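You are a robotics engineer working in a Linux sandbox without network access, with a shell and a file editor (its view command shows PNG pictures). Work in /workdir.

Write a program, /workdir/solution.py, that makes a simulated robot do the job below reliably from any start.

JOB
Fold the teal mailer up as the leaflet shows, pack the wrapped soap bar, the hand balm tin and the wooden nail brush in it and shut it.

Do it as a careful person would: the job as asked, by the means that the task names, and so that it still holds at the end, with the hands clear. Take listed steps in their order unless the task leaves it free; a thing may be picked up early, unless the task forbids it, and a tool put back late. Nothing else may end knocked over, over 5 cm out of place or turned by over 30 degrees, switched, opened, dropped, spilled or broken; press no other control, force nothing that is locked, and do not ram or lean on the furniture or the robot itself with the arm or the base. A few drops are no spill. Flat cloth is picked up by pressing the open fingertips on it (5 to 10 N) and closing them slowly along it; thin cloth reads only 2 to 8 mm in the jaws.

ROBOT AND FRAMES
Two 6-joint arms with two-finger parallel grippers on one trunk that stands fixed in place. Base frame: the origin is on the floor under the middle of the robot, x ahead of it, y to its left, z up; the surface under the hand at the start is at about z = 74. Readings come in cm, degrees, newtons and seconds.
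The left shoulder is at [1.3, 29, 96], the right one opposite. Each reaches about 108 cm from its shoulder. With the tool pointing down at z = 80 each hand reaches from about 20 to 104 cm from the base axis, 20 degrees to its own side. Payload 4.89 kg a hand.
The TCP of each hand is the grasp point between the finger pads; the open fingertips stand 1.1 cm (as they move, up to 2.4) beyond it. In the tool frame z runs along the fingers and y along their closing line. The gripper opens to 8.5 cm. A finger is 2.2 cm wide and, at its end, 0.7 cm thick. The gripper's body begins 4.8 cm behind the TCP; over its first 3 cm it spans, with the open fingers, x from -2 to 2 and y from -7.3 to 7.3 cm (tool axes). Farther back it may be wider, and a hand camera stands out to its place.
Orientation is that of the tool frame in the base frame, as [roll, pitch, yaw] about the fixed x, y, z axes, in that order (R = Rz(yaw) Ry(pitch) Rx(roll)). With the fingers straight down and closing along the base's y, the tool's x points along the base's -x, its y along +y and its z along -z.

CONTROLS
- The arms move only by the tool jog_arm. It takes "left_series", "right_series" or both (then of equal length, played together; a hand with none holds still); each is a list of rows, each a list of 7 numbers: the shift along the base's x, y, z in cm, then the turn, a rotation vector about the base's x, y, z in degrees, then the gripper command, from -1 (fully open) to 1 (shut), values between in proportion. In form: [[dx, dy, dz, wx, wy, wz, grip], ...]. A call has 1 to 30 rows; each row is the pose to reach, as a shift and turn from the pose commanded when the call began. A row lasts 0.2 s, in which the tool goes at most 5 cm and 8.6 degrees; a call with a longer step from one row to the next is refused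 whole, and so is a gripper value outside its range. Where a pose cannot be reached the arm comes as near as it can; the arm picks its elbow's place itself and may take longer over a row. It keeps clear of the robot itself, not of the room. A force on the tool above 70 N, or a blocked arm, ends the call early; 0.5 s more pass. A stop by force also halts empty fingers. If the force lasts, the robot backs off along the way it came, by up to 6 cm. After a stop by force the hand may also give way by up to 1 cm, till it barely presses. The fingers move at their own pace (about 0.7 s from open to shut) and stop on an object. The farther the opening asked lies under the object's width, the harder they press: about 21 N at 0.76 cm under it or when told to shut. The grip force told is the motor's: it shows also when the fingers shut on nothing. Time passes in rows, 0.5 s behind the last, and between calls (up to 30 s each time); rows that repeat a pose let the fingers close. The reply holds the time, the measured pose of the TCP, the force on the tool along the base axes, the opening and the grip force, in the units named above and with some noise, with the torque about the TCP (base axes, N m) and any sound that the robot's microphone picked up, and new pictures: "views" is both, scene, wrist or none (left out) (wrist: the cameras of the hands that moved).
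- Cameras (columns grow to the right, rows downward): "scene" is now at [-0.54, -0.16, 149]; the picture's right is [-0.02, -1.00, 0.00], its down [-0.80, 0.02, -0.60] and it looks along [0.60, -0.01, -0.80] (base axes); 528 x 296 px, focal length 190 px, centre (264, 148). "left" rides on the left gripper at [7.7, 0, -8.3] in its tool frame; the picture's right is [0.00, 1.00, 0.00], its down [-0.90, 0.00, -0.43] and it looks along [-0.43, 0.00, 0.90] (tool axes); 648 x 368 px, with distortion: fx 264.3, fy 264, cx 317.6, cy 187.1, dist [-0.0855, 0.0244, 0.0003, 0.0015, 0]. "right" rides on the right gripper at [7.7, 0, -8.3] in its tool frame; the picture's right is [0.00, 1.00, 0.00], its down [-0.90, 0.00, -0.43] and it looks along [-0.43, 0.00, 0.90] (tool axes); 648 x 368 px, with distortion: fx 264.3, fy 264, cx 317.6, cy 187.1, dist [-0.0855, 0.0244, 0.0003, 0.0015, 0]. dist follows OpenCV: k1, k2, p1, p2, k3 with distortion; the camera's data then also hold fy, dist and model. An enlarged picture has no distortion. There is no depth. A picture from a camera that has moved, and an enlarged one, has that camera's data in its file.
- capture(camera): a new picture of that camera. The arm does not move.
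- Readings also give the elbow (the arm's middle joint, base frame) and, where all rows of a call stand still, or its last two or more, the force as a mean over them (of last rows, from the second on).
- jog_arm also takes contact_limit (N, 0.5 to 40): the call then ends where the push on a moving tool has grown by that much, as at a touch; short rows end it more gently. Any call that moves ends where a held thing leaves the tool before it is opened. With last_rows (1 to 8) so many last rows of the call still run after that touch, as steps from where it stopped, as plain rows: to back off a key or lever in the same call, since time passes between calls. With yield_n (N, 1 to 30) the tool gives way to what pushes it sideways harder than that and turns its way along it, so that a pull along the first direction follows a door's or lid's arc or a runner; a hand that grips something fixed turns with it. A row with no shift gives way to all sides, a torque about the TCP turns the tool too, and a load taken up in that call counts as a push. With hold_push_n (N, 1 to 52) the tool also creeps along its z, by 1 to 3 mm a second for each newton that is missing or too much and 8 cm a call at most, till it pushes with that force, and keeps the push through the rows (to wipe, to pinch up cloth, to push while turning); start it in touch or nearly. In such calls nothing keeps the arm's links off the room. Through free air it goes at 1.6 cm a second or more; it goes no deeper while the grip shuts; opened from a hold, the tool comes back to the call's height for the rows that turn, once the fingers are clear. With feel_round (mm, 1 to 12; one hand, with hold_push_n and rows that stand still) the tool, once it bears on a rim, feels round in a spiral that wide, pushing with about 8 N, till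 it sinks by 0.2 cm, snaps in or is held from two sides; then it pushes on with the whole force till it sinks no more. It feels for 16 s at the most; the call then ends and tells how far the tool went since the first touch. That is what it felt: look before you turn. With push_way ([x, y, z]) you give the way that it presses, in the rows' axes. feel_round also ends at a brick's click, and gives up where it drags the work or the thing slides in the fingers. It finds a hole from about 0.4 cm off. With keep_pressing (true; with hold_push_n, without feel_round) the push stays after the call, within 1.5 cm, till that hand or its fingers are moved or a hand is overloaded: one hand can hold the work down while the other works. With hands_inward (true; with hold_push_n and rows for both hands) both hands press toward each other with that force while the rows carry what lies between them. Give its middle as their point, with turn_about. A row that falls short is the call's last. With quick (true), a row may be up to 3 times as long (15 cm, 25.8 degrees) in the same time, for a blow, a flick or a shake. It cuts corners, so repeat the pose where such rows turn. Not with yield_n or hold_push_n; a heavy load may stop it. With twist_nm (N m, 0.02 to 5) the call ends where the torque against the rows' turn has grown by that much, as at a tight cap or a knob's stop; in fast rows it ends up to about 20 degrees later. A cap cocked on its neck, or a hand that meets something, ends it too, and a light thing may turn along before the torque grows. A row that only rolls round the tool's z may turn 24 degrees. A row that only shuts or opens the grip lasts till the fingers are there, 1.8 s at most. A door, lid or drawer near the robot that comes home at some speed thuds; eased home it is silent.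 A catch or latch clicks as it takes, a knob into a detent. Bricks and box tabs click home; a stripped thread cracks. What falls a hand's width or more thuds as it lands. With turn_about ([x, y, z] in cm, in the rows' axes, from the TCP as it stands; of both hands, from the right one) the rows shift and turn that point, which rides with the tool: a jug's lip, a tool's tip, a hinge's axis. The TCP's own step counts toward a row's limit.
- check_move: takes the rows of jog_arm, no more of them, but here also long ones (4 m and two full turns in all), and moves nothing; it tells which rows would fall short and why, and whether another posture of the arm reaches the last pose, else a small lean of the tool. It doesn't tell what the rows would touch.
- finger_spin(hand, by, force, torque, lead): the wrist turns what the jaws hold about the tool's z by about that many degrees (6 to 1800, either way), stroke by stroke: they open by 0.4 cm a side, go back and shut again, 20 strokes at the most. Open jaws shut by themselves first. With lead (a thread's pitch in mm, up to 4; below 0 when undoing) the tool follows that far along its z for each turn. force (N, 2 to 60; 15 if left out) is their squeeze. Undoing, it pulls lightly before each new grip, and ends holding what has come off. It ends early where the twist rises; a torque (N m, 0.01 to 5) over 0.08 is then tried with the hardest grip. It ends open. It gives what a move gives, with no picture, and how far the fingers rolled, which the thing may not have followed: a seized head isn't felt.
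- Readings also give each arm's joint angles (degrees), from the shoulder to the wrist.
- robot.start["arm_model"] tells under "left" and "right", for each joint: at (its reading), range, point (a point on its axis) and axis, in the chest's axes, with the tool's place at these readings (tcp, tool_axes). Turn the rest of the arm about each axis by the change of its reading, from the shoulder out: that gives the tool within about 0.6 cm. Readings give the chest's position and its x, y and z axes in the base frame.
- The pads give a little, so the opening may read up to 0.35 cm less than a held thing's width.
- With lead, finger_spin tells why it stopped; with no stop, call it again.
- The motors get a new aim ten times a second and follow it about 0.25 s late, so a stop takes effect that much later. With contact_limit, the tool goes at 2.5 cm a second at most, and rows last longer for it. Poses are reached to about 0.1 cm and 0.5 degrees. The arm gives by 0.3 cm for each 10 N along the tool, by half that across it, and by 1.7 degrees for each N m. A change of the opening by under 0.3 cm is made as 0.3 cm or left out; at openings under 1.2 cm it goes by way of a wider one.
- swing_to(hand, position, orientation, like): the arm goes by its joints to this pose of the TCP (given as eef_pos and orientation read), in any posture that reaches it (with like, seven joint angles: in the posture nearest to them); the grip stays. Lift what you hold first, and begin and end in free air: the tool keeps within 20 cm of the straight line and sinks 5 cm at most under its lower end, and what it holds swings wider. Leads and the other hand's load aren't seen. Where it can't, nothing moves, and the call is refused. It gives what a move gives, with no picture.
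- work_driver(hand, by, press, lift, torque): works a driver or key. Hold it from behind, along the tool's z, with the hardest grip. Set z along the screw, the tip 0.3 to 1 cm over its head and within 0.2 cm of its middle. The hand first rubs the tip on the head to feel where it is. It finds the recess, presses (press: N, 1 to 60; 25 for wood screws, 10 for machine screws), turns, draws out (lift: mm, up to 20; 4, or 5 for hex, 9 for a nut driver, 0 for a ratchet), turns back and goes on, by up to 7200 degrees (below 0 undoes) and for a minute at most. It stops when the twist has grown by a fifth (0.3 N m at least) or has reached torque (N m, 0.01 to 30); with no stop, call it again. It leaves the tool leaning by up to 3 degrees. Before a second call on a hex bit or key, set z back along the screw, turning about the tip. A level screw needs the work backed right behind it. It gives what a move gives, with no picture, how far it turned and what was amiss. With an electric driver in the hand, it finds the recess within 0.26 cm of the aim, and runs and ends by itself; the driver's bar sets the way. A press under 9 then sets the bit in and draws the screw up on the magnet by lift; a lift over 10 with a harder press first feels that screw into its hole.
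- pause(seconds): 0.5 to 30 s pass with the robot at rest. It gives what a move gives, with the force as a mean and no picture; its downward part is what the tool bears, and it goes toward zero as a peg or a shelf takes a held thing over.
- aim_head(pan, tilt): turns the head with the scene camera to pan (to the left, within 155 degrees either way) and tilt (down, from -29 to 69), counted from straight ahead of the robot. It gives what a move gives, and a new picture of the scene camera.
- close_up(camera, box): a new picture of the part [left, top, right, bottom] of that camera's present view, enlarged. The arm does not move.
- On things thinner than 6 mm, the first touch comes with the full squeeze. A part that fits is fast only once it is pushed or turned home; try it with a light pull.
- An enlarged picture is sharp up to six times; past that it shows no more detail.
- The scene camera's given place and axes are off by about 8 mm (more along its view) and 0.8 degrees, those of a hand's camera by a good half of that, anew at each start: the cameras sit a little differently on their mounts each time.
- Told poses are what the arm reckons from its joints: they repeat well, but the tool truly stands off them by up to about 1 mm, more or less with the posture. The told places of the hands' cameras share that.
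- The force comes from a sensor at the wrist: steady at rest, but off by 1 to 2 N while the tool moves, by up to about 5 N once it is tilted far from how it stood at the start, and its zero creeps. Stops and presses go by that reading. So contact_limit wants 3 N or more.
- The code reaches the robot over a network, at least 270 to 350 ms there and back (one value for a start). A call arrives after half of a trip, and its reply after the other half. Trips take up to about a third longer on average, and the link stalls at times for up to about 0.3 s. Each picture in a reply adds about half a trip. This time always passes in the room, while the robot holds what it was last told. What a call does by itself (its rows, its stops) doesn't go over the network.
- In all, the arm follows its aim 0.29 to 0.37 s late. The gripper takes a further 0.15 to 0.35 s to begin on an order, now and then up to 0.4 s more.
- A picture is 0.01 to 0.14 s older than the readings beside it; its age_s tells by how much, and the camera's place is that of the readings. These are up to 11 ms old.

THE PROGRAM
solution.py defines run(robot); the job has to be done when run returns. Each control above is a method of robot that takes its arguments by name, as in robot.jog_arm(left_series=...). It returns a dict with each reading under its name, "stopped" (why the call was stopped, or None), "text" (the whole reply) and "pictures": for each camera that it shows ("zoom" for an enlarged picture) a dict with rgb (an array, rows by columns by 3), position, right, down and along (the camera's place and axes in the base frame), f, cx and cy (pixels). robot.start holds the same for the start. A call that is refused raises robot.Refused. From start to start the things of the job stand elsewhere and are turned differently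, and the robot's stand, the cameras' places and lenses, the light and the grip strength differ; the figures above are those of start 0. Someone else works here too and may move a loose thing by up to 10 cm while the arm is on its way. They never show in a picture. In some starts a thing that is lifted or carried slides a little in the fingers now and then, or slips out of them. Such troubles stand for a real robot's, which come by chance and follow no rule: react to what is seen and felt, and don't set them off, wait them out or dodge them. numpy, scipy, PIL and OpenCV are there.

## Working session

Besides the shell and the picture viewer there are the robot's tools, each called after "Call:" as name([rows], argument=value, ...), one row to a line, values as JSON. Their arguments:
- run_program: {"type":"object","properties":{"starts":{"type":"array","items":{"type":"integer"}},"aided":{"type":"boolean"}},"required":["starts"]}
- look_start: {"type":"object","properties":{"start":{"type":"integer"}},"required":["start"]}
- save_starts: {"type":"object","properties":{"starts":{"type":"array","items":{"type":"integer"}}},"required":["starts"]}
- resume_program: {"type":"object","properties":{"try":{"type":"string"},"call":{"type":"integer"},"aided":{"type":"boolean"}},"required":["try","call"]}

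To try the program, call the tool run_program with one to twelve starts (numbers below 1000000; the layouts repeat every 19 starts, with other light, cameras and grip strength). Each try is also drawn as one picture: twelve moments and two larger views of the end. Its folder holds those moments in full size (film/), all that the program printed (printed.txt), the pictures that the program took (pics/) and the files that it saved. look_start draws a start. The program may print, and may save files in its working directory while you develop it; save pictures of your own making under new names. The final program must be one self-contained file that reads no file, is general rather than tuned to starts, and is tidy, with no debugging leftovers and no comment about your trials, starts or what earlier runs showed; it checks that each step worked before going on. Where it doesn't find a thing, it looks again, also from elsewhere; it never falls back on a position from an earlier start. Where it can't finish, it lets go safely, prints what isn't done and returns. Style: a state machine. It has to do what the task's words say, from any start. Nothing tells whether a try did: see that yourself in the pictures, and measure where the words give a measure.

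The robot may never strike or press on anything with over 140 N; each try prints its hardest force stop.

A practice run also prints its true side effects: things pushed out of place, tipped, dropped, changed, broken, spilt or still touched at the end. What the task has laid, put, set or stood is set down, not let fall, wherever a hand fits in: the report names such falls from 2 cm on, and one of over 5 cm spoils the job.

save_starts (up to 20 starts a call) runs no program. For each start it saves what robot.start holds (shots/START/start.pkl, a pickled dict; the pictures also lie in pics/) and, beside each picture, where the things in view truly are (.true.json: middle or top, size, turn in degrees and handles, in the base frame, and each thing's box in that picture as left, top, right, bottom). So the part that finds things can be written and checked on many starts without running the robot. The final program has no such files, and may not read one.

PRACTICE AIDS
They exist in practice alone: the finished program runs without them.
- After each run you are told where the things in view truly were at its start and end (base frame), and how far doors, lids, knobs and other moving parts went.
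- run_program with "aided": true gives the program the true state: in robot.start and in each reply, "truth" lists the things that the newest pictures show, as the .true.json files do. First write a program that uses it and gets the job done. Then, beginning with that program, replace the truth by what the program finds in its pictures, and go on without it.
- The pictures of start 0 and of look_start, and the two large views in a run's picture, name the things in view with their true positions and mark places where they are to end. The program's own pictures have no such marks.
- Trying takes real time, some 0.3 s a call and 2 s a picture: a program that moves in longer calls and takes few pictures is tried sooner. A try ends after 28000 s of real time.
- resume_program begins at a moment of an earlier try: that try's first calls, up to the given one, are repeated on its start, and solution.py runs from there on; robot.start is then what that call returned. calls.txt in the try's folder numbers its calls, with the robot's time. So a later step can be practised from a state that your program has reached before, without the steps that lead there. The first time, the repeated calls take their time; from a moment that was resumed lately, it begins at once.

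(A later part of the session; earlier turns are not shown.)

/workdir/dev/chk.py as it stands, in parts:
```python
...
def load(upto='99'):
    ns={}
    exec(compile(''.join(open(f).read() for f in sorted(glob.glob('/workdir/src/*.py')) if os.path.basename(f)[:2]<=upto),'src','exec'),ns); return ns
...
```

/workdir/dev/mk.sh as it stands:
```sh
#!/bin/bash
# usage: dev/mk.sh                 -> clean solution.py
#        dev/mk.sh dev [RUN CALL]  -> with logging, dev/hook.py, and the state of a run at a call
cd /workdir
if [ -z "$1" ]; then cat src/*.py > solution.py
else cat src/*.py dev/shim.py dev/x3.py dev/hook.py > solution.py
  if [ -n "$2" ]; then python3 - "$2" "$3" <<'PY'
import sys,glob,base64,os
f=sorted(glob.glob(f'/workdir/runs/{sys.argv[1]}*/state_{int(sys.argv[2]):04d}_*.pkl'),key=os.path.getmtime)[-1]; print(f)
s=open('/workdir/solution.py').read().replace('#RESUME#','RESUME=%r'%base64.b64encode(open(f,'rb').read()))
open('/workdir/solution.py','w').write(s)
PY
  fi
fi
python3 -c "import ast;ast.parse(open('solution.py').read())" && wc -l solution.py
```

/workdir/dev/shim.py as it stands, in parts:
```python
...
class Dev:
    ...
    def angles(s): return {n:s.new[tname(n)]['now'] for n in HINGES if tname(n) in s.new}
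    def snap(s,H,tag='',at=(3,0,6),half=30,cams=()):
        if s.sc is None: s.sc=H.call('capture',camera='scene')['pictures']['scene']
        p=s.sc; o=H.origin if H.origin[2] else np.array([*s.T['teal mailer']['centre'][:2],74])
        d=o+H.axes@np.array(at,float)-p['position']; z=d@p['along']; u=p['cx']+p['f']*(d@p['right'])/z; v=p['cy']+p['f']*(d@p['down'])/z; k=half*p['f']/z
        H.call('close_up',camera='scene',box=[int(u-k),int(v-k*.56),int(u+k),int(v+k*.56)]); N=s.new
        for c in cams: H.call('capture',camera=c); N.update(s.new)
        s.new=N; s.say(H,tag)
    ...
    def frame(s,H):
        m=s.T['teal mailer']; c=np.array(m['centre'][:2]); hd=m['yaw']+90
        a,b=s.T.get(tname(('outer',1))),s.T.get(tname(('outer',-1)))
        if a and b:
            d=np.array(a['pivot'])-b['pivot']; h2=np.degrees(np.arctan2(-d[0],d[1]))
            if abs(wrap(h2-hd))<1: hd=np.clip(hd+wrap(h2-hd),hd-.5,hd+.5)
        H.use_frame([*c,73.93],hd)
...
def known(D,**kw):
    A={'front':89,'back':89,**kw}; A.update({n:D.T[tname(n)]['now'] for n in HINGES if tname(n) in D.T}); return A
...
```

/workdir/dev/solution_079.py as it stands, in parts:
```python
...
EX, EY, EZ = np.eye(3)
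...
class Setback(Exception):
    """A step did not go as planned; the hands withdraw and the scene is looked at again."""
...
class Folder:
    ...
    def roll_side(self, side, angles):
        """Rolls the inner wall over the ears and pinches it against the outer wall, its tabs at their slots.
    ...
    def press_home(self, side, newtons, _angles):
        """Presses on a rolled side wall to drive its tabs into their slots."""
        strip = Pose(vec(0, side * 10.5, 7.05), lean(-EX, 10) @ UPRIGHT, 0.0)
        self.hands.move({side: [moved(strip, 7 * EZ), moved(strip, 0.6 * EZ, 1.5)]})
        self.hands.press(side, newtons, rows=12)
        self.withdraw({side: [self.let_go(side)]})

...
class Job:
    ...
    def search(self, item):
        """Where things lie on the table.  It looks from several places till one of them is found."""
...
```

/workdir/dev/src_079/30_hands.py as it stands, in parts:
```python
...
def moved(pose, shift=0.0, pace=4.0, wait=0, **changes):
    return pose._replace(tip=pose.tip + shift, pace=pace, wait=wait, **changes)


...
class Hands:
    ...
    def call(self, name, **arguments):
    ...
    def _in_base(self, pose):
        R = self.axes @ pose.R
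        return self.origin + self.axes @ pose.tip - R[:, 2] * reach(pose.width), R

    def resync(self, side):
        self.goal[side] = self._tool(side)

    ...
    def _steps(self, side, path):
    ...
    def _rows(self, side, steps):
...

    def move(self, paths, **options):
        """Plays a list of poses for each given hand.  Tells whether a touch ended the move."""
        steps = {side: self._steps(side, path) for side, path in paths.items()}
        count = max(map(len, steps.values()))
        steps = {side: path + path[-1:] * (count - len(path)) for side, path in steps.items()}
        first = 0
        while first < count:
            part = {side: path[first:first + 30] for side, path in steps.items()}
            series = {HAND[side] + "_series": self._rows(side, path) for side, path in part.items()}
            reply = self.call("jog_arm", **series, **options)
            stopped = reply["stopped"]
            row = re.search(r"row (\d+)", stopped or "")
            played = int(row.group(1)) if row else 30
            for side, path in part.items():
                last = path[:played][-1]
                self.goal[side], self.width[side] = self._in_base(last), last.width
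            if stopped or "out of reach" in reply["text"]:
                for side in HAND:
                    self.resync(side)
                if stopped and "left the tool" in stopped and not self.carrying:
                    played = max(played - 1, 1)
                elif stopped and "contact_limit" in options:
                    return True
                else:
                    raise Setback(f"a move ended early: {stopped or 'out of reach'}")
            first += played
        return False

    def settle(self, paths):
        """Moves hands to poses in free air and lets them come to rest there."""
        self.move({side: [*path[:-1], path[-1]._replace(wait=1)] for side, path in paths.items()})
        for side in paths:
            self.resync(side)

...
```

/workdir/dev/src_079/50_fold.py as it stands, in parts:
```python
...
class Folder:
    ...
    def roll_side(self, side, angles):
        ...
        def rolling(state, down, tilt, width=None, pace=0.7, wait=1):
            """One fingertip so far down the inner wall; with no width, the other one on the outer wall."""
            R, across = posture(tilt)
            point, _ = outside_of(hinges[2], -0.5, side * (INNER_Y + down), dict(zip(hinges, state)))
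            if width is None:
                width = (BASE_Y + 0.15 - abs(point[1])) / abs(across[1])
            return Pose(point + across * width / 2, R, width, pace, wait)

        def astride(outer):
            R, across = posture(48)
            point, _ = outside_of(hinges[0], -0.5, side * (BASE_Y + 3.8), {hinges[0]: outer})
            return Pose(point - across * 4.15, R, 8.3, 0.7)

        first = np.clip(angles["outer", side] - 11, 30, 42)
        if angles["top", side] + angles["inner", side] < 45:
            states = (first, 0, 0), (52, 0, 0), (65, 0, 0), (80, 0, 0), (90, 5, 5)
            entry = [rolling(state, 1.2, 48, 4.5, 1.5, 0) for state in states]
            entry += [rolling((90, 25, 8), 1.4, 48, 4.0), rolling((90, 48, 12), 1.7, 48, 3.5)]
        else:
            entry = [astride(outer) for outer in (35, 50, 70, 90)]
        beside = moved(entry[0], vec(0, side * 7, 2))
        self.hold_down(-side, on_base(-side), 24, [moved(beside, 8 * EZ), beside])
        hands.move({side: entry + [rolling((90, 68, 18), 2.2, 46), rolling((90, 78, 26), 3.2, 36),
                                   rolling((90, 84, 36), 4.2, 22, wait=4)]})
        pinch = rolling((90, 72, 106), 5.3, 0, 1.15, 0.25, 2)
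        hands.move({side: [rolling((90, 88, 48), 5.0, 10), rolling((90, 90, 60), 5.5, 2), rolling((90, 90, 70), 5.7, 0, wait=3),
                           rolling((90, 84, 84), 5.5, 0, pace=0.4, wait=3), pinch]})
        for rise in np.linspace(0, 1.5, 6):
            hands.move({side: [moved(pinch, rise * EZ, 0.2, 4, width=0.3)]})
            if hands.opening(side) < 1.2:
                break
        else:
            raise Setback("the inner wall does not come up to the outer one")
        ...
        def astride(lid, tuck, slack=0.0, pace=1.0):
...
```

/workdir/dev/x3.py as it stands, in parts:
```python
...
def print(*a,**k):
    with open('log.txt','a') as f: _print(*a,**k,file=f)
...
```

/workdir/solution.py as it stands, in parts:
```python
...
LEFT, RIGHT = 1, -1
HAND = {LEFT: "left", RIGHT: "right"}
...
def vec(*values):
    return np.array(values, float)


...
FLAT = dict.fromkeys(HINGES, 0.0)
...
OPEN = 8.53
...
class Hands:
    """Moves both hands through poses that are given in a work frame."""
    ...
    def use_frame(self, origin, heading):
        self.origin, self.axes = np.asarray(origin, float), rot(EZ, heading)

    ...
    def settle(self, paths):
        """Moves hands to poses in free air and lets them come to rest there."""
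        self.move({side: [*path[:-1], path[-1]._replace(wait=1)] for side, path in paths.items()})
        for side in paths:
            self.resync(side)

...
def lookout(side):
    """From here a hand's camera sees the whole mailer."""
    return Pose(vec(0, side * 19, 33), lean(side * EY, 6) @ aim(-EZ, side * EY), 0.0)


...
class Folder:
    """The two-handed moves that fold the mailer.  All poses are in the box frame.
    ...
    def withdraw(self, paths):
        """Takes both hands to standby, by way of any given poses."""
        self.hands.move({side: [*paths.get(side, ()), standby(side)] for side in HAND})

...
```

View /workdir/dev/q.png

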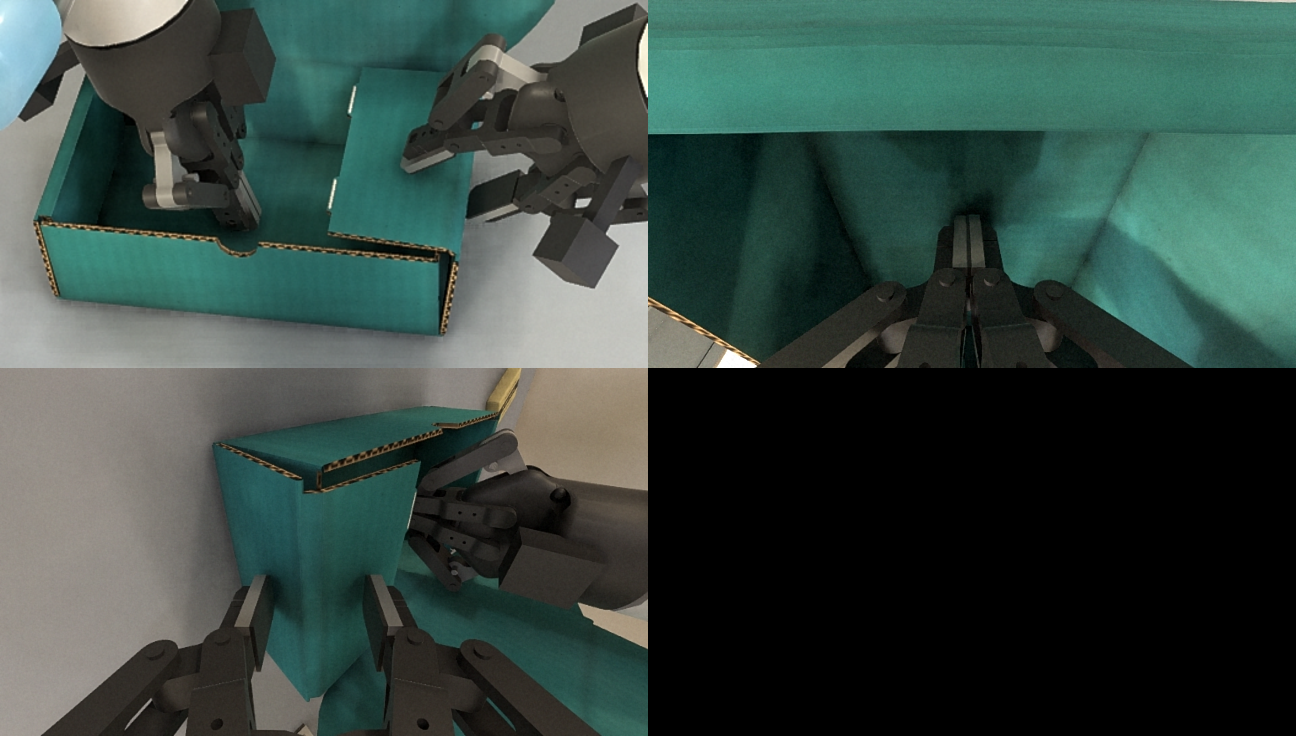

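```bash
cd /workdir
python3 - <<'E'
L=[l.split() for l in open('/workdir/runs/079_start113/calls.txt')]
print(' '.join(f"{l[0]}:{l[3][:3]}@{float(l[1]):.0f}" for l in L if 738<float(l[1])<800))
E
cat > dev/rows.py <<'E'
"""Dry run of the folding moves at many places: reports rows that the robot would refuse."""
import sys, itertools, numpy as np, pickle, glob
from scipy.spatial.transform import Rotation
G={'__name__':'s'}; exec(open(sys.argv[1]).read(),G); globals().update({k:v for k,v in G.items() if k[0]!='_'})
start=pickle.load(open(sorted(glob.glob('/workdir/shots/*/start.pkl'))[0],'rb'))
class Fake:
    Refused=RuntimeError
    def __init__(s): s.start=start; s.r={k:v for k,v in start.items() if k!='pictures'}; s.r.update(text='',stopped=None); s.bad=[]; s.n=0
    def pause(s,**k): return s.r
    def jog_arm(s,**k):
        s.r=dict(s.r)
        for h in('left','right'):
            if h+'_series' not in k: continue
            a=np.array([[0]*7]+k[h+'_series']); d=np.linalg.norm(np.diff(a[:,:3],axis=0),axis=1); s.n+=len(d)
            R=Rotation.from_rotvec(a[:,3:6],degrees=True); t=np.degrees((R[1:]*R[:-1].inv()).magnitude())
            if d.max()>4.97 or t.max()>8.55: s.bad.append((h,int(d.argmax())+1,round(d.max(),2),round(t.max(),1)))
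            s.r[h+'_eef_pos']=np.add(s.r[h+'_eef_pos'],a[-1,:3])
            s.r[h+'_orientation']=(R[-1]*Rotation.from_euler('xyz',s.r[h+'_orientation'],degrees=True)).as_euler('xyz',degrees=True)
            s.r[h+'_width']=(1-a[-1,6])/2*OPEN; s.r[h+'_contact_force']=[0,0,40]
        return s.r
A={**FLAT,'front':88,'back':88,**{(n,s):90 for n in('outer','top','inner','front ear','back ear','wing') for s in HAND}}
half={**A,('outer',RIGHT):52,('top',RIGHT):58,('inner',RIGHT):38}
moves=[('kink_tuck',(LEFT,),A),('fold_tuck',(LEFT,),{**A,'tuck':36}),('shut_lid',(LEFT,),{**A,'tuck':68}),('wing',(LEFT,),A),('wing',(RIGHT,),A),('roll_side',(RIGHT,),half)]
bad={}; rows={}
for x,y,h in itertools.product((50.5,52.2,56,63),(-2,2.7,9,15),(-7,-4,0,5)):
    for name,args,ang in moves:
        f=Fake(); H=Hands(f); H.use_frame(vec(x,y,74),h); F=Folder(H); H.settle({s:[lookout(s)] for s in HAND}); F.withdraw({})
        try: getattr(F,name)(*args,ang)
        except Setback as e: pass
        rows[name]=rows.get(name,0)+f.n
        if f.bad: bad.setdefault(name,[]).append((x,y,h,f.bad))
for k,v in bad.items(): print(k,len(v),v[:6])
print('rows',rows)
E
python3 dev/rows.py solution.py
```

```text
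264:cap@738 265:cap@739 266:clo@739 267:jog@743 268:jog@748 269:jog@751 270:jog@754 271:jog@757 272:pau@762 273:jog@763 274:jog@768 275:jog@772 276:jog@775 277:jog@779 278:cap@779 279:cap@780 280:clo@780 281:jog@784 282:jog@789 283:jog@791 284:jog@796
rows {'kink_tuck': 10464, 'fold_tuck': 10144, 'shut_lid': 11552, 'wing': 18752, 'roll_side': 13088}
```

```bash
cd /workdir && python3 - <<'E'
p='src/30_hands.py'; s=open(p).read()
a=s.index('    def move(self, paths, **options):'); b=s.index('    def settle(self, paths):')
s=s[:a]+'''    def _together(self, paths):
        """Cuts each hand's path into rows; the hand that arrives first waits for the other."""
        steps = {side: self._steps(side, path) for side, path in paths.items()}
        count = max(map(len, steps.values()))
        return {side: path + path[-1:] * (count - len(path)) for side, path in steps.items()}

    def move(self, paths, **options):
        """Plays a list of poses for each given hand.  Tells whether a touch ended the move."""
        while any(paths.values()):
            steps = self._together(paths)
            series = {HAND[side] + "_series": self._rows(side, path[:30]) for side, path in steps.items()}
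            reply = self.call("jog_arm", **series, **options)
            stopped = reply["stopped"]
            row = re.search(r"row (\\d+)", stopped or "")
            played = int(row.group(1)) if row else 30
            for side, path in steps.items():
                last = path[:played][-1]
                self.goal[side], self.width[side] = self._in_base(last), last.width
            if stopped or "out of reach" in reply["text"]:
                for side in HAND:
                    self.resync(side)
                if stopped and "left the tool" in stopped and not self.carrying:
                    played = max(played - 1, 1)
                elif stopped and "contact_limit" in options:
                    return True
                else:
                    raise Setback(f"a move ended early: {stopped or 'out of reach'}")
            paths = {side: path[played:] for side, path in steps.items()}
        return False

'''+s[b:]
open(p,'w').write(s)
p='src/50_fold.py'; s=open(p).read()
old='''        first = np.clip(angles["outer", side] - 11, 30, 42)
        if angles["top", side]'''
new='''        first = np.clip(angles["outer", side] - 11, 30, 42)
        upright = rolling((90, 68, 18), 2.2, 46)
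        if angles["top", side]'''
assert old in s; s=s.replace(old,new)
old='''            entry = [astride(outer) for outer in (35, 50, 70, 90)]
'''
new='''            entry = [astride(outer) for outer in (35, 50, 70)] + [moved(upright, side * 1.2 * EY, 0.3, 3)]
'''
assert old in s; s=s.replace(old,new)
old='''        hands.move({side: entry + [rolling((90, 68, 18), 2.2, 46), rolling((90, 78, 26), 3.2, 36),
                                   rolling((90, 84, 36), 4.2, 22, wait=4)]})
'''
new='''        hands.move({side: entry + [upright, rolling((90, 78, 26), 3.2, 36), rolling((90, 84, 36), 4.2, 22, wait=4)]})
'''
assert old in s; s=s.replace(old,new)
open(p,'w').write(s)
E
cat src/*.py > dev/cand.py; python3 dev/rows.py dev/cand.py; diff dev/solution_079.py dev/cand.py
cat > dev/hook.py <<'E'
def until(job,D,state): return True
def hook(job,D,state):
    print(job.hands.reply['text'][-400:])
    return None
E
dev/mk.sh dev
```

```text
rows {'kink_tuck': 10464, 'fold_tuck': 10144, 'shut_lid': 11552, 'wing': 18752, 'roll_side': 13472}
320,321c320,321
<     def move(self, paths, **options):
<         """Plays a list of poses for each given hand.  Tells whether a touch ended the move."""
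---
>     def _together(self, paths):
>         """Cuts each hand's path into rows; the hand that arrives first waits for the other."""
324,328c324,330
<         steps = {side: path + path[-1:] * (count - len(path)) for side, path in steps.items()}
<         first = 0
<         while first < count:
<             part = {side: path[first:first + 30] for side, path in steps.items()}
<             series = {HAND[side] + "_series": self._rows(side, path) for side, path in part.items()}
---
>         return {side: path + path[-1:] * (count - len(path)) for side, path in steps.items()}
> 
>     def move(self, paths, **options):
>         """Plays a list of poses for each given hand.  Tells whether a touch ended the move."""
>         while any(paths.values()):
>             steps = self._together(paths)
>             series = {HAND[side] + "_series": self._rows(side, path[:30]) for side, path in steps.items()}
333c335
<             for side, path in part.items():
---
>             for side, path in steps.items():
345c347
<             first += played
---
>             paths = {side: path[played:] for side, path in steps.items()}
1118a1121
>         upright = rolling((90, 68, 18), 2.2, 46)
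1124c1127
<             entry = [astride(outer) for outer in (35, 50, 70, 90)]
---
>             entry = [astride(outer) for outer in (35, 50, 70)] + [moved(upright, side * 1.2 * EY, 0.3, 3)]
1127,1128c1130
<         hands.move({side: entry + [rolling((90, 68, 18), 2.2, 46), rolling((90, 78, 26), 3.2, 36),
<                                    rolling((90, 84, 36), 4.2, 22, wait=4)]})
---
>         hands.move({side: entry + [upright, rolling((90, 78, 26), 3.2, 36), rolling((90, 84, 36), 4.2, 22, wait=4)]})
1960 solution.py
```

Call:
resume_program(try="079_start113", call=273, aided=true)

```text
start 113: the program ran to its end; ended at 763 s after 0 calls; force stops 0; side effects: gift box flap is still touched; gift box right side is still touched; gift box right roll is still touched; picture: runs/082_start113/film.png
truly, at the start (base frame, cm): teal mailer middle [47.8, -3.0, 74.1], turned -112.0 degrees; wrapped soap bar middle [46.4, 27.7, 75.0], turned 106.0 degrees; teal mailer inside top [48.2, -3.1, 74.3], turned -112.0 degrees; hand balm tin middle [44.4, -33.0, 74.9], turned 49.0 degrees; wooden nail brush middle [58.8, -38.2, 75.0], turned 144.0 degrees; teal mailer right lid wing middle [61.7, -21.6, 74.1], turned to 0.0 degrees (shut 90.0, open 0.0); teal mailer right back ear middle [51.9, -19.1, 74.1], turned to 0.0 degrees (shut 90.0, open 0.0); leaflet middle [83.5, -41.8, 87.3], turned -74.0 degrees; teal mailer left inner wall middle [55.7, 16.7, 74.1], turned to 0.0 degrees (shut 90.0, open 0.0); teal mailer left wall top middle [54.4, 13.5, 74.1], turned to 0.0 degrees (shut 90.0, open 0.0); teal mailer left outer wall middle [53.1, 10.1, 74.1], turned to 0.0 degrees (shut 90.0, open 0.0); teal mailer right inner wall middle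 [39.9, -22.7, 74.1], turned to 0.0 degrees (shut 90.0, open 0.0); teal mailer left front ear middle [43.8, 13.2, 74.1], turned to -0.0 degrees (shut 90.0, open 0.0); teal mailer right wall top middle [41.3, -19.4, 74.1], turned to 0.0 degrees (shut 90.0, open 0.0); teal mailer left back ear middle [61.9, 5.9, 74.1], turned to 0.0 degrees (shut 90.0, open 0.0); teal mailer right outer wall middle [42.6, -16.1, 74.1], turned to 0.0 degrees (shut 90.0, open 0.0)
truly, at the end (base frame, cm): teal mailer middle [52.2, 2.5, 74.2], turned -94.0 degrees; wrapped soap bar middle [43.5, 37.5, 75.0], turned 107.0 degrees; teal mailer inside top [52.6, 2.5, 74.4], turned -94.0 degrees; hand balm tin middle [44.4, -33.0, 74.9], turned 49.0 degrees; wooden nail brush middle [58.8, -38.2, 75.0], turned 144.0 degrees; teal mailer tuck flap middle [55.8, 2.2, 95.3], turned to 53.0 degrees (shut 90.0, open 0.0); teal mailer right wall top middle [51.5, -7.9, 80.6], turned to 93.4 degrees (shut 90.0, open 0.0); teal mailer right front ear middle [47.8, -7.7, 77.3], turned to 90.0 degrees (shut 90.0, open 0.0); teal mailer right outer wall middle [51.5, -8.3, 77.4], turned to 90.4 degrees (shut 90.0, open 0.0); teal mailer right inner wall middle [51.5, -7.5, 77.4], turned to 85.9 degrees (shut 90.0, open 0.0); teal mailer right back ear middle [55.1, -8.2, 77.3], turned to 90.0 degrees (shut 90.0, open 0.0); teal mailer right lid wing middle [55.4, -7.3, 87.2], turned to 93.5 degrees (shut 90.0, open 0.0); teal mailer lid middle [58.5, 2.1, 87.2], turned to 2.2 degrees (shut 90.0, open 0.0); teal mailer left lid wing middle [56.7, 11.7, 87.3], turned to 94.2 degrees (shut 90.0, open 0.0); teal mailer front wall middle [45.5, 3.0, 77.4], turned to 89.5 degrees (shut 90.0, open 0.0);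 teal mailer back wall middle [58.8, 2.1, 77.5], turned to 90.3 degrees (shut 90.0, open 0.0)
truly, parts that move: teal mailer right lid wing turns from 90 (shut) to 0 (open) degrees: 0 at the start, -1 to 159.7 on the way, 93.5 at the end; teal mailer right back ear turns from 90 (shut) to 0 (open) degrees: 0 at the start, -45.2 to 154.9 on the way, 90 at the end; teal mailer left inner wall turns from 90 (shut) to 0 (open) degrees: 0 at the start, -0.1 to 108.3 on the way, 85.5 at the end; teal mailer left wall top turns from 90 (shut) to 0 (open) degrees: 0 at the start, 0 to 99.4 on the way, 93.8 at the end; teal mailer left outer wall turns from 90 (shut) to 0 (open) degrees: 0 at the start, 0 to 92.8 on the way, 89.6 at the end; teal mailer right inner wall turns from 90 (shut) to 0 (open) degrees: 0 at the start, 0 to 108.4 on the way, 85.9 at the end; teal mailer left front ear turns from 90 (shut) to 0 (open) degrees: -0 at the start, -36.1 to 157.2 on the way, 89.6 at the end; teal mailer right wall top turns from 90 (shut) to 0 (open) degrees: 0 at the start, -0.3 to 99.5 on the way, 93.4 at the end
```

```bash
cd /workdir && cp dev/solution_079.py solution.py; d=$(ls -d runs/*_start113 | tail -1); echo $d; cat $d/log.txt
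python3 - <<'E'
for s in (101,103,107):
    L=[l.split() for l in open(f'/workdir/runs/070_start{s}/calls.txt')]
    out=[];prev=0
    for i,l in enumerate(L):
        if l[3]=='close_up' and 480<float(l[1])<720: out.append(f"{l[0]}@{float(l[1]):.0f}")
    print(s,out); print('   ',[l.strip() for l in open(f'/workdir/runs/070_start{s}/printed.txt') if 'inner' in l or 'tabs' in l or 'squar' in l])
E
```

```text
runs/082_start113
gles: [7.9, 20.7, 0.0, 130.0, 158.5, 59.6, -76.4]
right_elbow: [20.79, -39.2, 135.69]
left joints allow a turn about the tool's z of: [270.0, -70.0]
chest position: [-0.06, 0.01, 96.0]
chest axes: [[1.0, 0.0001, 0.0006], [-0.0001, 1.0, -0.0001], [-0.0006, 0.0001, 1.0]]
head pan, tilt: [0.0, 50.0]
stopped in row 4 (left hand): the held thing left the tool; the commanded pose is now the measured one
101 ['186@497', '201@542', '210@562', '229@617', '244@661', '253@681', '265@715']
    ['folding: squaring', 'folding: left inner wall', 'folding: left tabs', 'folding: right inner wall', 'setback: the inner wall does not come up to the outer one', 'folding: right inner wall', 'folding: right tabs']
103 ['178@500', '189@527', '204@572', '213@592', '230@645', '245@690', '254@710']
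    ['folding: squaring', 'folding: left inner wall', 'folding: left tabs', 'folding: right inner wall', 'setback: the inner wall does not come up to the outer one', 'folding: right inner wall', 'folding: right tabs']
107 ['185@489', '200@532', '209@552', '227@606', '242@649', '251@668', '263@702']
    ['folding: squaring', 'folding: left inner wall', 'folding: left tabs', 'folding: right inner wall', 'setback: the inner wall does not come up to the outer one', 'folding: right inner wall', 'folding: right tabs']
```

```bash
cd /workdir; cat > dev/hook.py <<'E'
def until(job,D,state): return True
def hook(job,D,state):
    H=job.hands; job.height=73.95
    for c in ('scene','left','right'): H.call('capture',camera=c)
    D.frame(H); A={**FLAT,**known(D)}
    job.folder.withdraw({}); D.snap(H,'before',at=(0,-4,5),half=18)
    try:
        job.folder.roll_side(RIGHT,A); D.snap(H,'rolled',at=(0,-4,5),half=18)
        D.frame(H); job.folder.press_home(RIGHT,34,A); D.snap(H,'pressed',at=(0,-4,5),half=18)
    except Setback as e: print('setback',e); D.snap(H,'after',at=(0,-4,5),half=18)
    return None
E
dev/mk.sh dev
```

```text
1967 solution.py
```

Call:
resume_program(try="079_start122", call=229, aided=true)

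```text
start 122: the program ran to its end; ended at 677 s after 23 calls; force stops 0; side effects: none; picture: runs/083_start122/film.png
truly, at the start (base frame, cm): teal mailer middle [68.9, 13.9, 74.1], turned -150.0 degrees; wrapped soap bar middle [61.9, 46.9, 75.0], turned -61.0 degrees; teal mailer inside top [69.2, 13.6, 74.3], turned -150.0 degrees; hand balm tin middle [70.8, -24.3, 74.9], turned -100.0 degrees; wooden nail brush middle [53.2, -24.5, 75.0], turned -161.0 degrees; teal mailer front wall middle [64.0, 22.4, 74.1], turned to 0.0 degrees (shut 90.0, open 0.0); teal mailer left front ear middle [75.7, 29.1, 74.1], turned to -0.0 degrees (shut 90.0, open 0.0); teal mailer right lid wing middle [68.4, -9.3, 74.1], turned to 0.0 degrees (shut 90.0, open 0.0); teal mailer right back ear middle [62.2, -1.3, 74.1], turned to 0.0 degrees (shut 90.0, open 0.0); teal mailer right front ear middle [52.4, 15.6, 74.1], turned to -0.0 degrees (shut 90.0, open 0.0); teal mailer right inner wall middle [50.6, 3.2, 74.1], turned to 0.0 degrees (shut 90.0, open 0.0); teal mailer left outer wall middle [81.1, 21.0, 74.1], turned to 0.0 degrees (shut 90.0, open 0.0); teal mailer right wall top middle [53.7, 5.0, 74.1], turned to 0.0 degrees (shut 90.0, open 0.0); teal mailer left wall top middle [84.2, 22.8, 74.1], turned to 0.0 degrees (shut 90.0, open 0.0); teal mailer right outer wall middle [56.8, 6.8, 74.1], turned to 0.0 degrees (shut 90.0, open 0.0); teal mailer left inner wall middle [87.3, 24.6, 74.1], turned to 0.0 degrees (shut 90.0, open 0.0)
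truly, at the end (base frame, cm): teal mailer middle [63.7, 8.8, 74.1], turned -96.0 degrees; wrapped soap bar middle [61.9, 46.9, 75.0], turned -61.0 degrees; teal mailer inside top [64.1, 8.8, 74.3], turned -96.0 degrees; hand balm tin middle [70.8, -24.3, 74.9], turned -100.0 degrees; wooden nail brush middle [53.2, -24.5, 75.0], turned -161.0 degrees; teal mailer right lid wing middle [69.3, -4.0, 87.3], turned to -0.4 degrees (shut 90.0, open 0.0); teal mailer left lid wing middle [72.0, 20.1, 87.3], turned to 0.1 degrees (shut 90.0, open 0.0); teal mailer right wall top middle [62.5, -1.6, 80.6], turned to 93.9 degrees (shut 90.0, open 0.0); teal mailer left wall top middle [64.9, 19.3, 80.6], turned to 92.9 degrees (shut 90.0, open 0.0); teal mailer right front ear middle [58.9, -1.2, 77.3], turned to 89.6 degrees (shut 90.0, open 0.0); teal mailer right outer wall middle [62.5, -2.0, 77.4], turned to 89.6 degrees (shut 90.0, open 0.0); teal mailer left outer wall middle [64.9, 19.6, 77.4], turned to 89.6 degrees (shut 90.0, open 0.0); teal mailer right inner wall middle [62.6, -1.2, 77.4], turned to 85.5 degrees (shut 90.0, open 0.0); teal mailer left inner wall middle [64.9, 18.9, 77.4], turned to 86.5 degrees (shut 90.0, open 0.0); teal mailer left back ear middle [68.6, 18.9, 77.3], turned to 89.6 degrees (shut 90.0, open 0.0); teal mailer tuck flap middle [70.9, 8.0, 96.5], turned to -0.8 degrees (shut 90.0, open 0.0)
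truly, parts that move: teal mailer front wall turns from 90 (shut) to 0 (open) degrees: 0 at the start, 0 to 89.2 on the way, 89.2 at the end; teal mailer left front ear turns from 90 (shut) to 0 (open) degrees: -0 at the start, -0 to -0 on the way, -0 at the end; teal mailer right lid wing turns from 90 (shut) to 0 (open) degrees: 0 at the start, -0.5 to 0 on the way, -0.4 at the end; teal mailer right back ear turns from 90 (shut) to 0 (open) degrees: 0 at the start, 0 to 0 on the way, 0 at the end; teal mailer right front ear turns from 90 (shut) to 0 (open) degrees: -0 at the start, -0 to 90 on the way, 89.6 at the end; teal mailer right inner wall turns from 90 (shut) to 0 (open) degrees: 0 at the start, 0 to 108.7 on the way, 85.5 at the end; teal mailer left outer wall turns from 90 (shut) to 0 (open) degrees: 0 at the start, 0 to 89.6 on the way, 89.6 at the end; teal mailer right wall top turns from 90 (shut) to 0 (open) degrees: 0 at the start, 0 to 98.5 on the way, 93.9 at the end
```

Call:
resume_program(try="070_start101", call=229, aided=true)

```text
start 101: the program ran to its end; ended at 674 s after 22 calls; force stops 0; side effects: none; picture: runs/084_start101/film.png
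truly, at the start (base frame, cm): teal mailer middle [66.9, 13.7, 74.1], turned -77.0 degrees; wrapped soap bar middle [47.6, 39.0, 75.0], turned -57.0 degrees; teal mailer inside top [67.3, 13.8, 74.3], turned -77.0 degrees; hand balm tin middle [70.2, -31.5, 74.9], turned 14.0 degrees; wooden nail brush middle [55.1, -15.2, 75.0], turned 150.0 degrees; teal mailer left inner wall middle [62.1, 34.4, 74.1], turned to 0.0 degrees (shut 90.0, open 0.0); teal mailer left wall top middle [62.9, 31.0, 74.1], turned to 0.0 degrees (shut 90.0, open 0.0); teal mailer left outer wall middle [63.8, 27.5, 74.1], turned to 0.0 degrees (shut 90.0, open 0.0); teal mailer left back ear middle [73.4, 29.1, 74.1], turned to 0.0 degrees (shut 90.0, open 0.0); teal mailer left front ear middle [54.4, 24.7, 74.1], turned to -0.0 degrees (shut 90.0, open 0.0); teal mailer left lid wing middle [83.5, 30.0, 74.1], turned to 0.0 degrees (shut 90.0, open 0.0); teal mailer back wall middle [76.6, 16.0, 74.1], turned to -0.0 degrees (shut 90.0, open 0.0); teal mailer right inner wall middle [71.7, -6.9, 74.1], turned to 0.0 degrees (shut 90.0, open 0.0); teal mailer right front ear middle [60.5, -1.6, 74.1], turned to -0.0 degrees (shut 90.0, open 0.0); teal mailer front wall middle [57.3, 11.5, 74.1], turned to 0.0 degrees (shut 90.0, open 0.0); teal mailer right wall top middle [70.9, -3.5, 74.1], turned to 0.0 degrees (shut 90.0, open 0.0)
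truly, at the end (base frame, cm): teal mailer middle [60.1, 4.9, 74.1], turned -89.0 degrees; wrapped soap bar middle [47.6, 39.0, 75.0], turned -57.0 degrees; teal mailer inside top [60.5, 4.9, 74.3], turned -89.0 degrees; hand balm tin middle [70.2, -31.5, 74.9], turned 14.0 degrees; wooden nail brush middle [49.2, -28.4, 75.0], turned 150.0 degrees; teal mailer right lid wing middle [67.3, -7.2, 87.3], turned to -0.7 degrees (shut 90.0, open 0.0); teal mailer left lid wing middle [66.9, 17.1, 87.3], turned to -1.9 degrees (shut 90.0, open 0.0); teal mailer right wall top middle [60.3, -5.7, 80.6], turned to 93.8 degrees (shut 90.0, open 0.0); teal mailer left wall top middle [60.0, 15.4, 80.6], turned to 93.0 degrees (shut 90.0, open 0.0); teal mailer right front ear middle [56.6, -5.7, 77.3], turned to 89.6 degrees (shut 90.0, open 0.0); teal mailer right outer wall middle [60.3, -6.0, 77.4], turned to 89.6 degrees (shut 90.0, open 0.0); teal mailer left outer wall middle [60.0, 15.7, 77.4], turned to 89.6 degrees (shut 90.0, open 0.0); teal mailer right inner wall middle [60.3, -5.3, 77.4], turned to 85.5 degrees (shut 90.0, open 0.0); teal mailer left inner wall middle [60.0, 15.0, 77.4], turned to 86.4 degrees (shut 90.0, open 0.0); teal mailer left back ear middle [63.6, 15.4, 77.3], turned to 89.6 degrees (shut 90.0, open 0.0); teal mailer tuck flap middle [67.3, 5.0, 96.5], turned to -0.0 degrees (shut 90.0, open 0.0)
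truly, parts that move: teal mailer left inner wall turns from 90 (shut) to 0 (open) degrees: 0 at the start, 0 to 108.5 on the way, 86.4 at the end; teal mailer left wall top turns from 90 (shut) to 0 (open) degrees: 0 at the start, 0 to 99.4 on the way, 93 at the end; teal mailer left outer wall turns from 90 (shut) to 0 (open) degrees: 0 at the start, 0 to 92.6 on the way, 89.6 at the end; teal mailer left back ear turns from 90 (shut) to 0 (open) degrees: 0 at the start, -41.5 to 151.6 on the way, 89.6 at the end; teal mailer left front ear turns from 90 (shut) to 0 (open) degrees: -0 at the start, -35.4 to 155.7 on the way, 89.6 at the end; teal mailer left lid wing turns from 90 (shut) to 0 (open) degrees: 0 at the start, -15 to 46.8 on the way, -1.9 at the end; teal mailer back wall turns from 90 (shut) to 0 (open) degrees: -0 at the start, -0 to 151.7 on the way, 89.3 at the end; teal mailer right inner wall turns from 90 (shut) to 0 (open) degrees: 0 at the start, 0 to 108.3 on the way, 85.5 at the end
```

Call:
resume_program(try="070_start107", call=227, aided=true)

```text
start 107: the program ran to its end; ended at 658 s after 22 calls; force stops 0; side effects: none; picture: runs/085_start107/film.png
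truly, at the start (base frame, cm): teal mailer middle [53.2, 3.0, 74.1], turned -87.0 degrees; wrapped soap bar middle [43.5, 34.6, 75.0], turned -23.0 degrees; teal mailer inside top [53.6, 3.0, 74.3], turned -87.0 degrees; hand balm tin middle [64.5, -27.9, 74.9], turned 95.0 degrees; wooden nail brush middle [45.6, -28.2, 75.0], turned -145.0 degrees; leaflet middle [87.0, -32.6, 87.3], turned -94.0 degrees; teal mailer left lid wing middle [72.3, 16.2, 74.1], turned to 0.0 degrees (shut 90.0, open 0.0); teal mailer left back ear middle [62.2, 17.0, 74.1], turned to 0.0 degrees (shut 90.0, open 0.0); teal mailer left inner wall middle [52.1, 24.2, 74.1], turned to 0.0 degrees (shut 90.0, open 0.0); teal mailer left wall top middle [52.2, 20.7, 74.1], turned to 0.0 degrees (shut 90.0, open 0.0); teal mailer left outer wall middle [52.4, 17.1, 74.1], turned to 0.0 degrees (shut 90.0, open 0.0); teal mailer lid middle [72.8, 4.0, 74.1], turned to 0.0 degrees (shut 90.0, open 0.0); teal mailer back wall middle [63.1, 3.5, 74.1], turned to -0.0 degrees (shut 90.0, open 0.0); teal mailer right inner wall middle [54.3, -18.2, 74.1], turned to 0.0 degrees (shut 90.0, open 0.0); teal mailer tuck flap middle [82.2, 4.5, 74.1], turned to -0.0 degrees (shut 90.0, open 0.0); teal mailer right wall top middle [54.1, -14.7, 74.1], turned to 0.0 degrees (shut 90.0, open 0.0)
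truly, at the end (base frame, cm): teal mailer middle [53.6, 2.9, 74.1], turned -90.0 degrees; wrapped soap bar middle [41.9, 37.7, 75.0], turned -23.0 degrees; teal mailer inside top [54.0, 2.9, 74.3], turned -90.0 degrees; hand balm tin middle [64.5, -27.9, 74.9], turned 95.0 degrees; wooden nail brush middle [43.4, -31.6, 75.0], turned -145.0 degrees; teal mailer right lid wing middle [60.5, -9.2, 87.3], turned to -0.7 degrees (shut 90.0, open 0.0); teal mailer left lid wing middle [60.4, 15.0, 87.3], turned to -1.9 degrees (shut 90.0, open 0.0); teal mailer right wall top middle [53.7, -7.7, 80.6], turned to 93.2 degrees (shut 90.0, open 0.0); teal mailer left wall top middle [53.5, 13.4, 80.6], turned to 93.7 degrees (shut 90.0, open 0.0); teal mailer right front ear middle [50.0, -7.7, 77.3], turned to 89.6 degrees (shut 90.0, open 0.0); teal mailer right outer wall middle [53.7, -8.0, 77.4], turned to 89.6 degrees (shut 90.0, open 0.0); teal mailer left outer wall middle [53.5, 13.7, 77.4], turned to 89.6 degrees (shut 90.0, open 0.0); teal mailer right inner wall middle [53.7, -7.3, 77.4], turned to 86.1 degrees (shut 90.0, open 0.0); teal mailer left inner wall middle [53.5, 13.0, 77.4], turned to 85.7 degrees (shut 90.0, open 0.0); teal mailer right back ear middle [57.3, -7.6, 77.3], turned to 89.6 degrees (shut 90.0, open 0.0); teal mailer left back ear middle [57.2, 13.4, 77.3], turned to 89.6 degrees (shut 90.0, open 0.0)
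truly, parts that move: teal mailer left lid wing turns from 90 (shut) to 0 (open) degrees: 0 at the start, -15.3 to 45.4 on the way, -1.9 at the end; teal mailer left back ear turns from 90 (shut) to 0 (open) degrees: 0 at the start, -44.1 to 152.6 on the way, 89.6 at the end; teal mailer left inner wall turns from 90 (shut) to 0 (open) degrees: 0 at the start, 0 to 109.8 on the way, 85.7 at the end; teal mailer left wall top turns from 90 (shut) to 0 (open) degrees: 0 at the start, 0 to 99.3 on the way, 93.7 at the end; teal mailer left outer wall turns from 90 (shut) to 0 (open) degrees: 0 at the start, 0 to 92.6 on the way, 89.6 at the end; teal mailer lid turns from 90 (shut) to 0 (open) degrees: 0 at the start, -4.9 to 6.5 on the way, -0.9 at the end; teal mailer back wall turns from 90 (shut) to 0 (open) degrees: -0 at the start, -0 to 152.4 on the way, 89.8 at the end; teal mailer right inner wall turns from 90 (shut) to 0 (open) degrees: 0 at the start, 0 to 109.1 on the way, 86.1 at the end
```

```bash
cd /workdir && cp dev/solution_079.py solution.py; for d in $(ls -d runs/* | tail -3); do echo $d; cut -c1-200 $d/log.txt; grep -E "^(8|9|10|11|12|13) " $d/moves.txt | cut -c1-170; done
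```

```text
runs/083_start122
[6 t=627] before       bearL=90 outerL=90 topL=93 innerL=86 fearR=89 outerR=52 topR=58 innerR=38 [63.7, 8.8, 74.1] -96.0 0
      # 11 STOP stopped in row 10 (right hand): the held thing left the tool
[18 t=665] rolled       outerR=90 topR=79 innerR=100 [63.7, 8.9, 74.1] -96.0 0
      # 20 heard: click, click
[23 t=677] pressed       topR=94 innerR=86 [63.7, 8.8, 74.1] -96.0 0
8 jog_arm t=635 hold_push_n keep_pressing push_way | L*(63.6 11.1 76.8) F(-3 1 20) w0.00 | R (60.8 -10.2 82.1) F(-2 -0 -2) w8.36  
9 jog_arm t=643  | L (63.7 11.1 76.8) F(-4 1 24) w0.00 | R*(61.6 -1.3 80.4) F(-2 -2 0) w4.96  outerR=88 topR=67 innerR=41
10 jog_arm t=645  | L (63.7 11.1 76.8) F(-4 1 25) w0.00 | R*(61.8 -0.6 79.7) F(0 -2 -1) w4.96  topR=77 innerR=46
11 jog_arm t=647  | L (63.7 11.1 76.8) F(-4 1 24) w0.00 | R*(61.8 -0.5 77.7) F(-0 0 2) w2.96 ht hand): the held thing lef fearR=90 outerR=90 topR=98 innerR=61
12 jog_arm t=650  | L (63.7 11.1 76.8) F(-4 1 25) w0.00 | R*(61.6 -1.3 77.8) F(1 6 -1) w1.36  topR=70 innerR=105
13 jog_arm t=653  | L (63.7 11.1 76.8) F(-4 1 25) w0.00 | R*(61.6 -1.5 77.8) F(1 -2 -1) w0.92  topR=71 innerR=109
runs/084_start101
[6 t=622] before       fearL=90 bearL=90 wingL=-2 outerL=90 topL=93 innerL=86 fearR=89 outerR=51 topR=58 innerR=37 [60.1, 4.9, 74.1] -89.0 0
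      # 13 heard: click, click
[17 t=662] rolled       outerR=90 topR=80 innerR=99 [60.1, 4.9, 74.1] -89.0 0
[22 t=673] pressed       topR=94 innerR=86 [60.1, 4.9, 74.1] -89.0 0
8 jog_arm t=630 hold_push_n keep_pressing push_way | L*(59.8 7.3 76.8) F(-5 0 20) w0.00 | R (59.7 -14.2 82.0) F(1 0 -1) w8.37  
9 jog_arm t=638  | L (59.8 7.3 76.8) F(-6 1 24) w0.00 | R*(59.4 -5.3 80.4) F(-0 -2 1) w4.93  fearR=90 outerR=90 topR=67 innerR=39
10 jog_arm t=640  | L (59.8 7.3 76.8) F(-6 0 24) w0.00 | R*(59.4 -4.6 79.8) F(2 -1 0) w4.93  topR=77 innerR=44
11 jog_arm t=645  | L (59.8 7.3 76.8) F(-6 0 24) w0.00 | R*(59.4 -5.3 78.0) F(1 4 1) w1.77  topR=75 innerR=96
12 jog_arm t=648  | L (59.8 7.3 76.8) F(-6 0 24) w0.00 | R*(59.4 -5.6 78.0) F(2 -4 2) w0.93  topR=72 innerR=108
13 jog_arm t=652  | L (59.8 7.3 76.8) F(-6 0 24) w0.00 | R*(59.4 -5.5 77.5) F(0 -3 2) w1.24  front=89 topR=80 innerR=99
runs/085_start107
[6 t=610] before       fearL=90 wingL=-2 outerL=90 topL=94 innerL=86 fearR=90 bearR=89 outerR=51 topR=58 innerR=36 [53.6, 2.9, 74.1] -90.0 0
[17 t=646] rolled       outerR=90 topR=80 innerR=100 [53.6, 2.9, 74.1] -90.0 0
      # 19 heard: click, click
[22 t=657] pressed       topR=93 innerR=86 [53.6, 2.9, 74.1] -90.0 0
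8 jog_arm t=618 hold_push_n keep_pressing push_way | L*(53.3 5.3 76.8) F(-6 1 20) w0.00 | R (52.9 -16.2 82.0) F(-0 -3 1) w8.32  
9 jog_arm t=625  | L (53.3 5.3 76.8) F(-6 1 24) w0.00 | R*(52.8 -7.3 80.5) F(0 -4 2) w4.89  outerR=89 topR=68 innerR=39
10 jog_arm t=627  | L (53.3 5.3 76.8) F(-6 2 25) w0.00 | R*(52.8 -6.6 79.8) F(0 -3 0) w4.91  outerR=88 topR=78 innerR=44
11 jog_arm t=632  | L (53.3 5.3 76.8) F(-6 1 24) w0.00 | R*(52.7 -7.4 77.9) F(0 5 -0) w1.48  outerR=90 topR=71 innerR=103
12 jog_arm t=635  | L (53.3 5.3 76.8) F(-6 1 24) w0.00 | R*(52.7 -7.6 77.9) F(1 -3 -0) w0.91  innerR=109
13 jog_arm t=638  | L (53.3 5.2 76.8) F(-6 1 24) w0.00 | R*(52.7 -7.5 77.4) F(0 -1 0) w1.17  topR=79 innerR=100
```

```bash
cd /workdir && awk 'length > 130 {print FILENAME": "FNR": "length}' src/*.py; dev/mk.sh && cp -r src dev/src_086 && cp solution.py dev/solution_086.py && python3 -m pyflakes solution.py 2>&1 | head; grep -n -E "truth|pickle|open\(|RESUME" solution.py
```

```text
1811 solution.py
python3.13: No module named pyflakes
```

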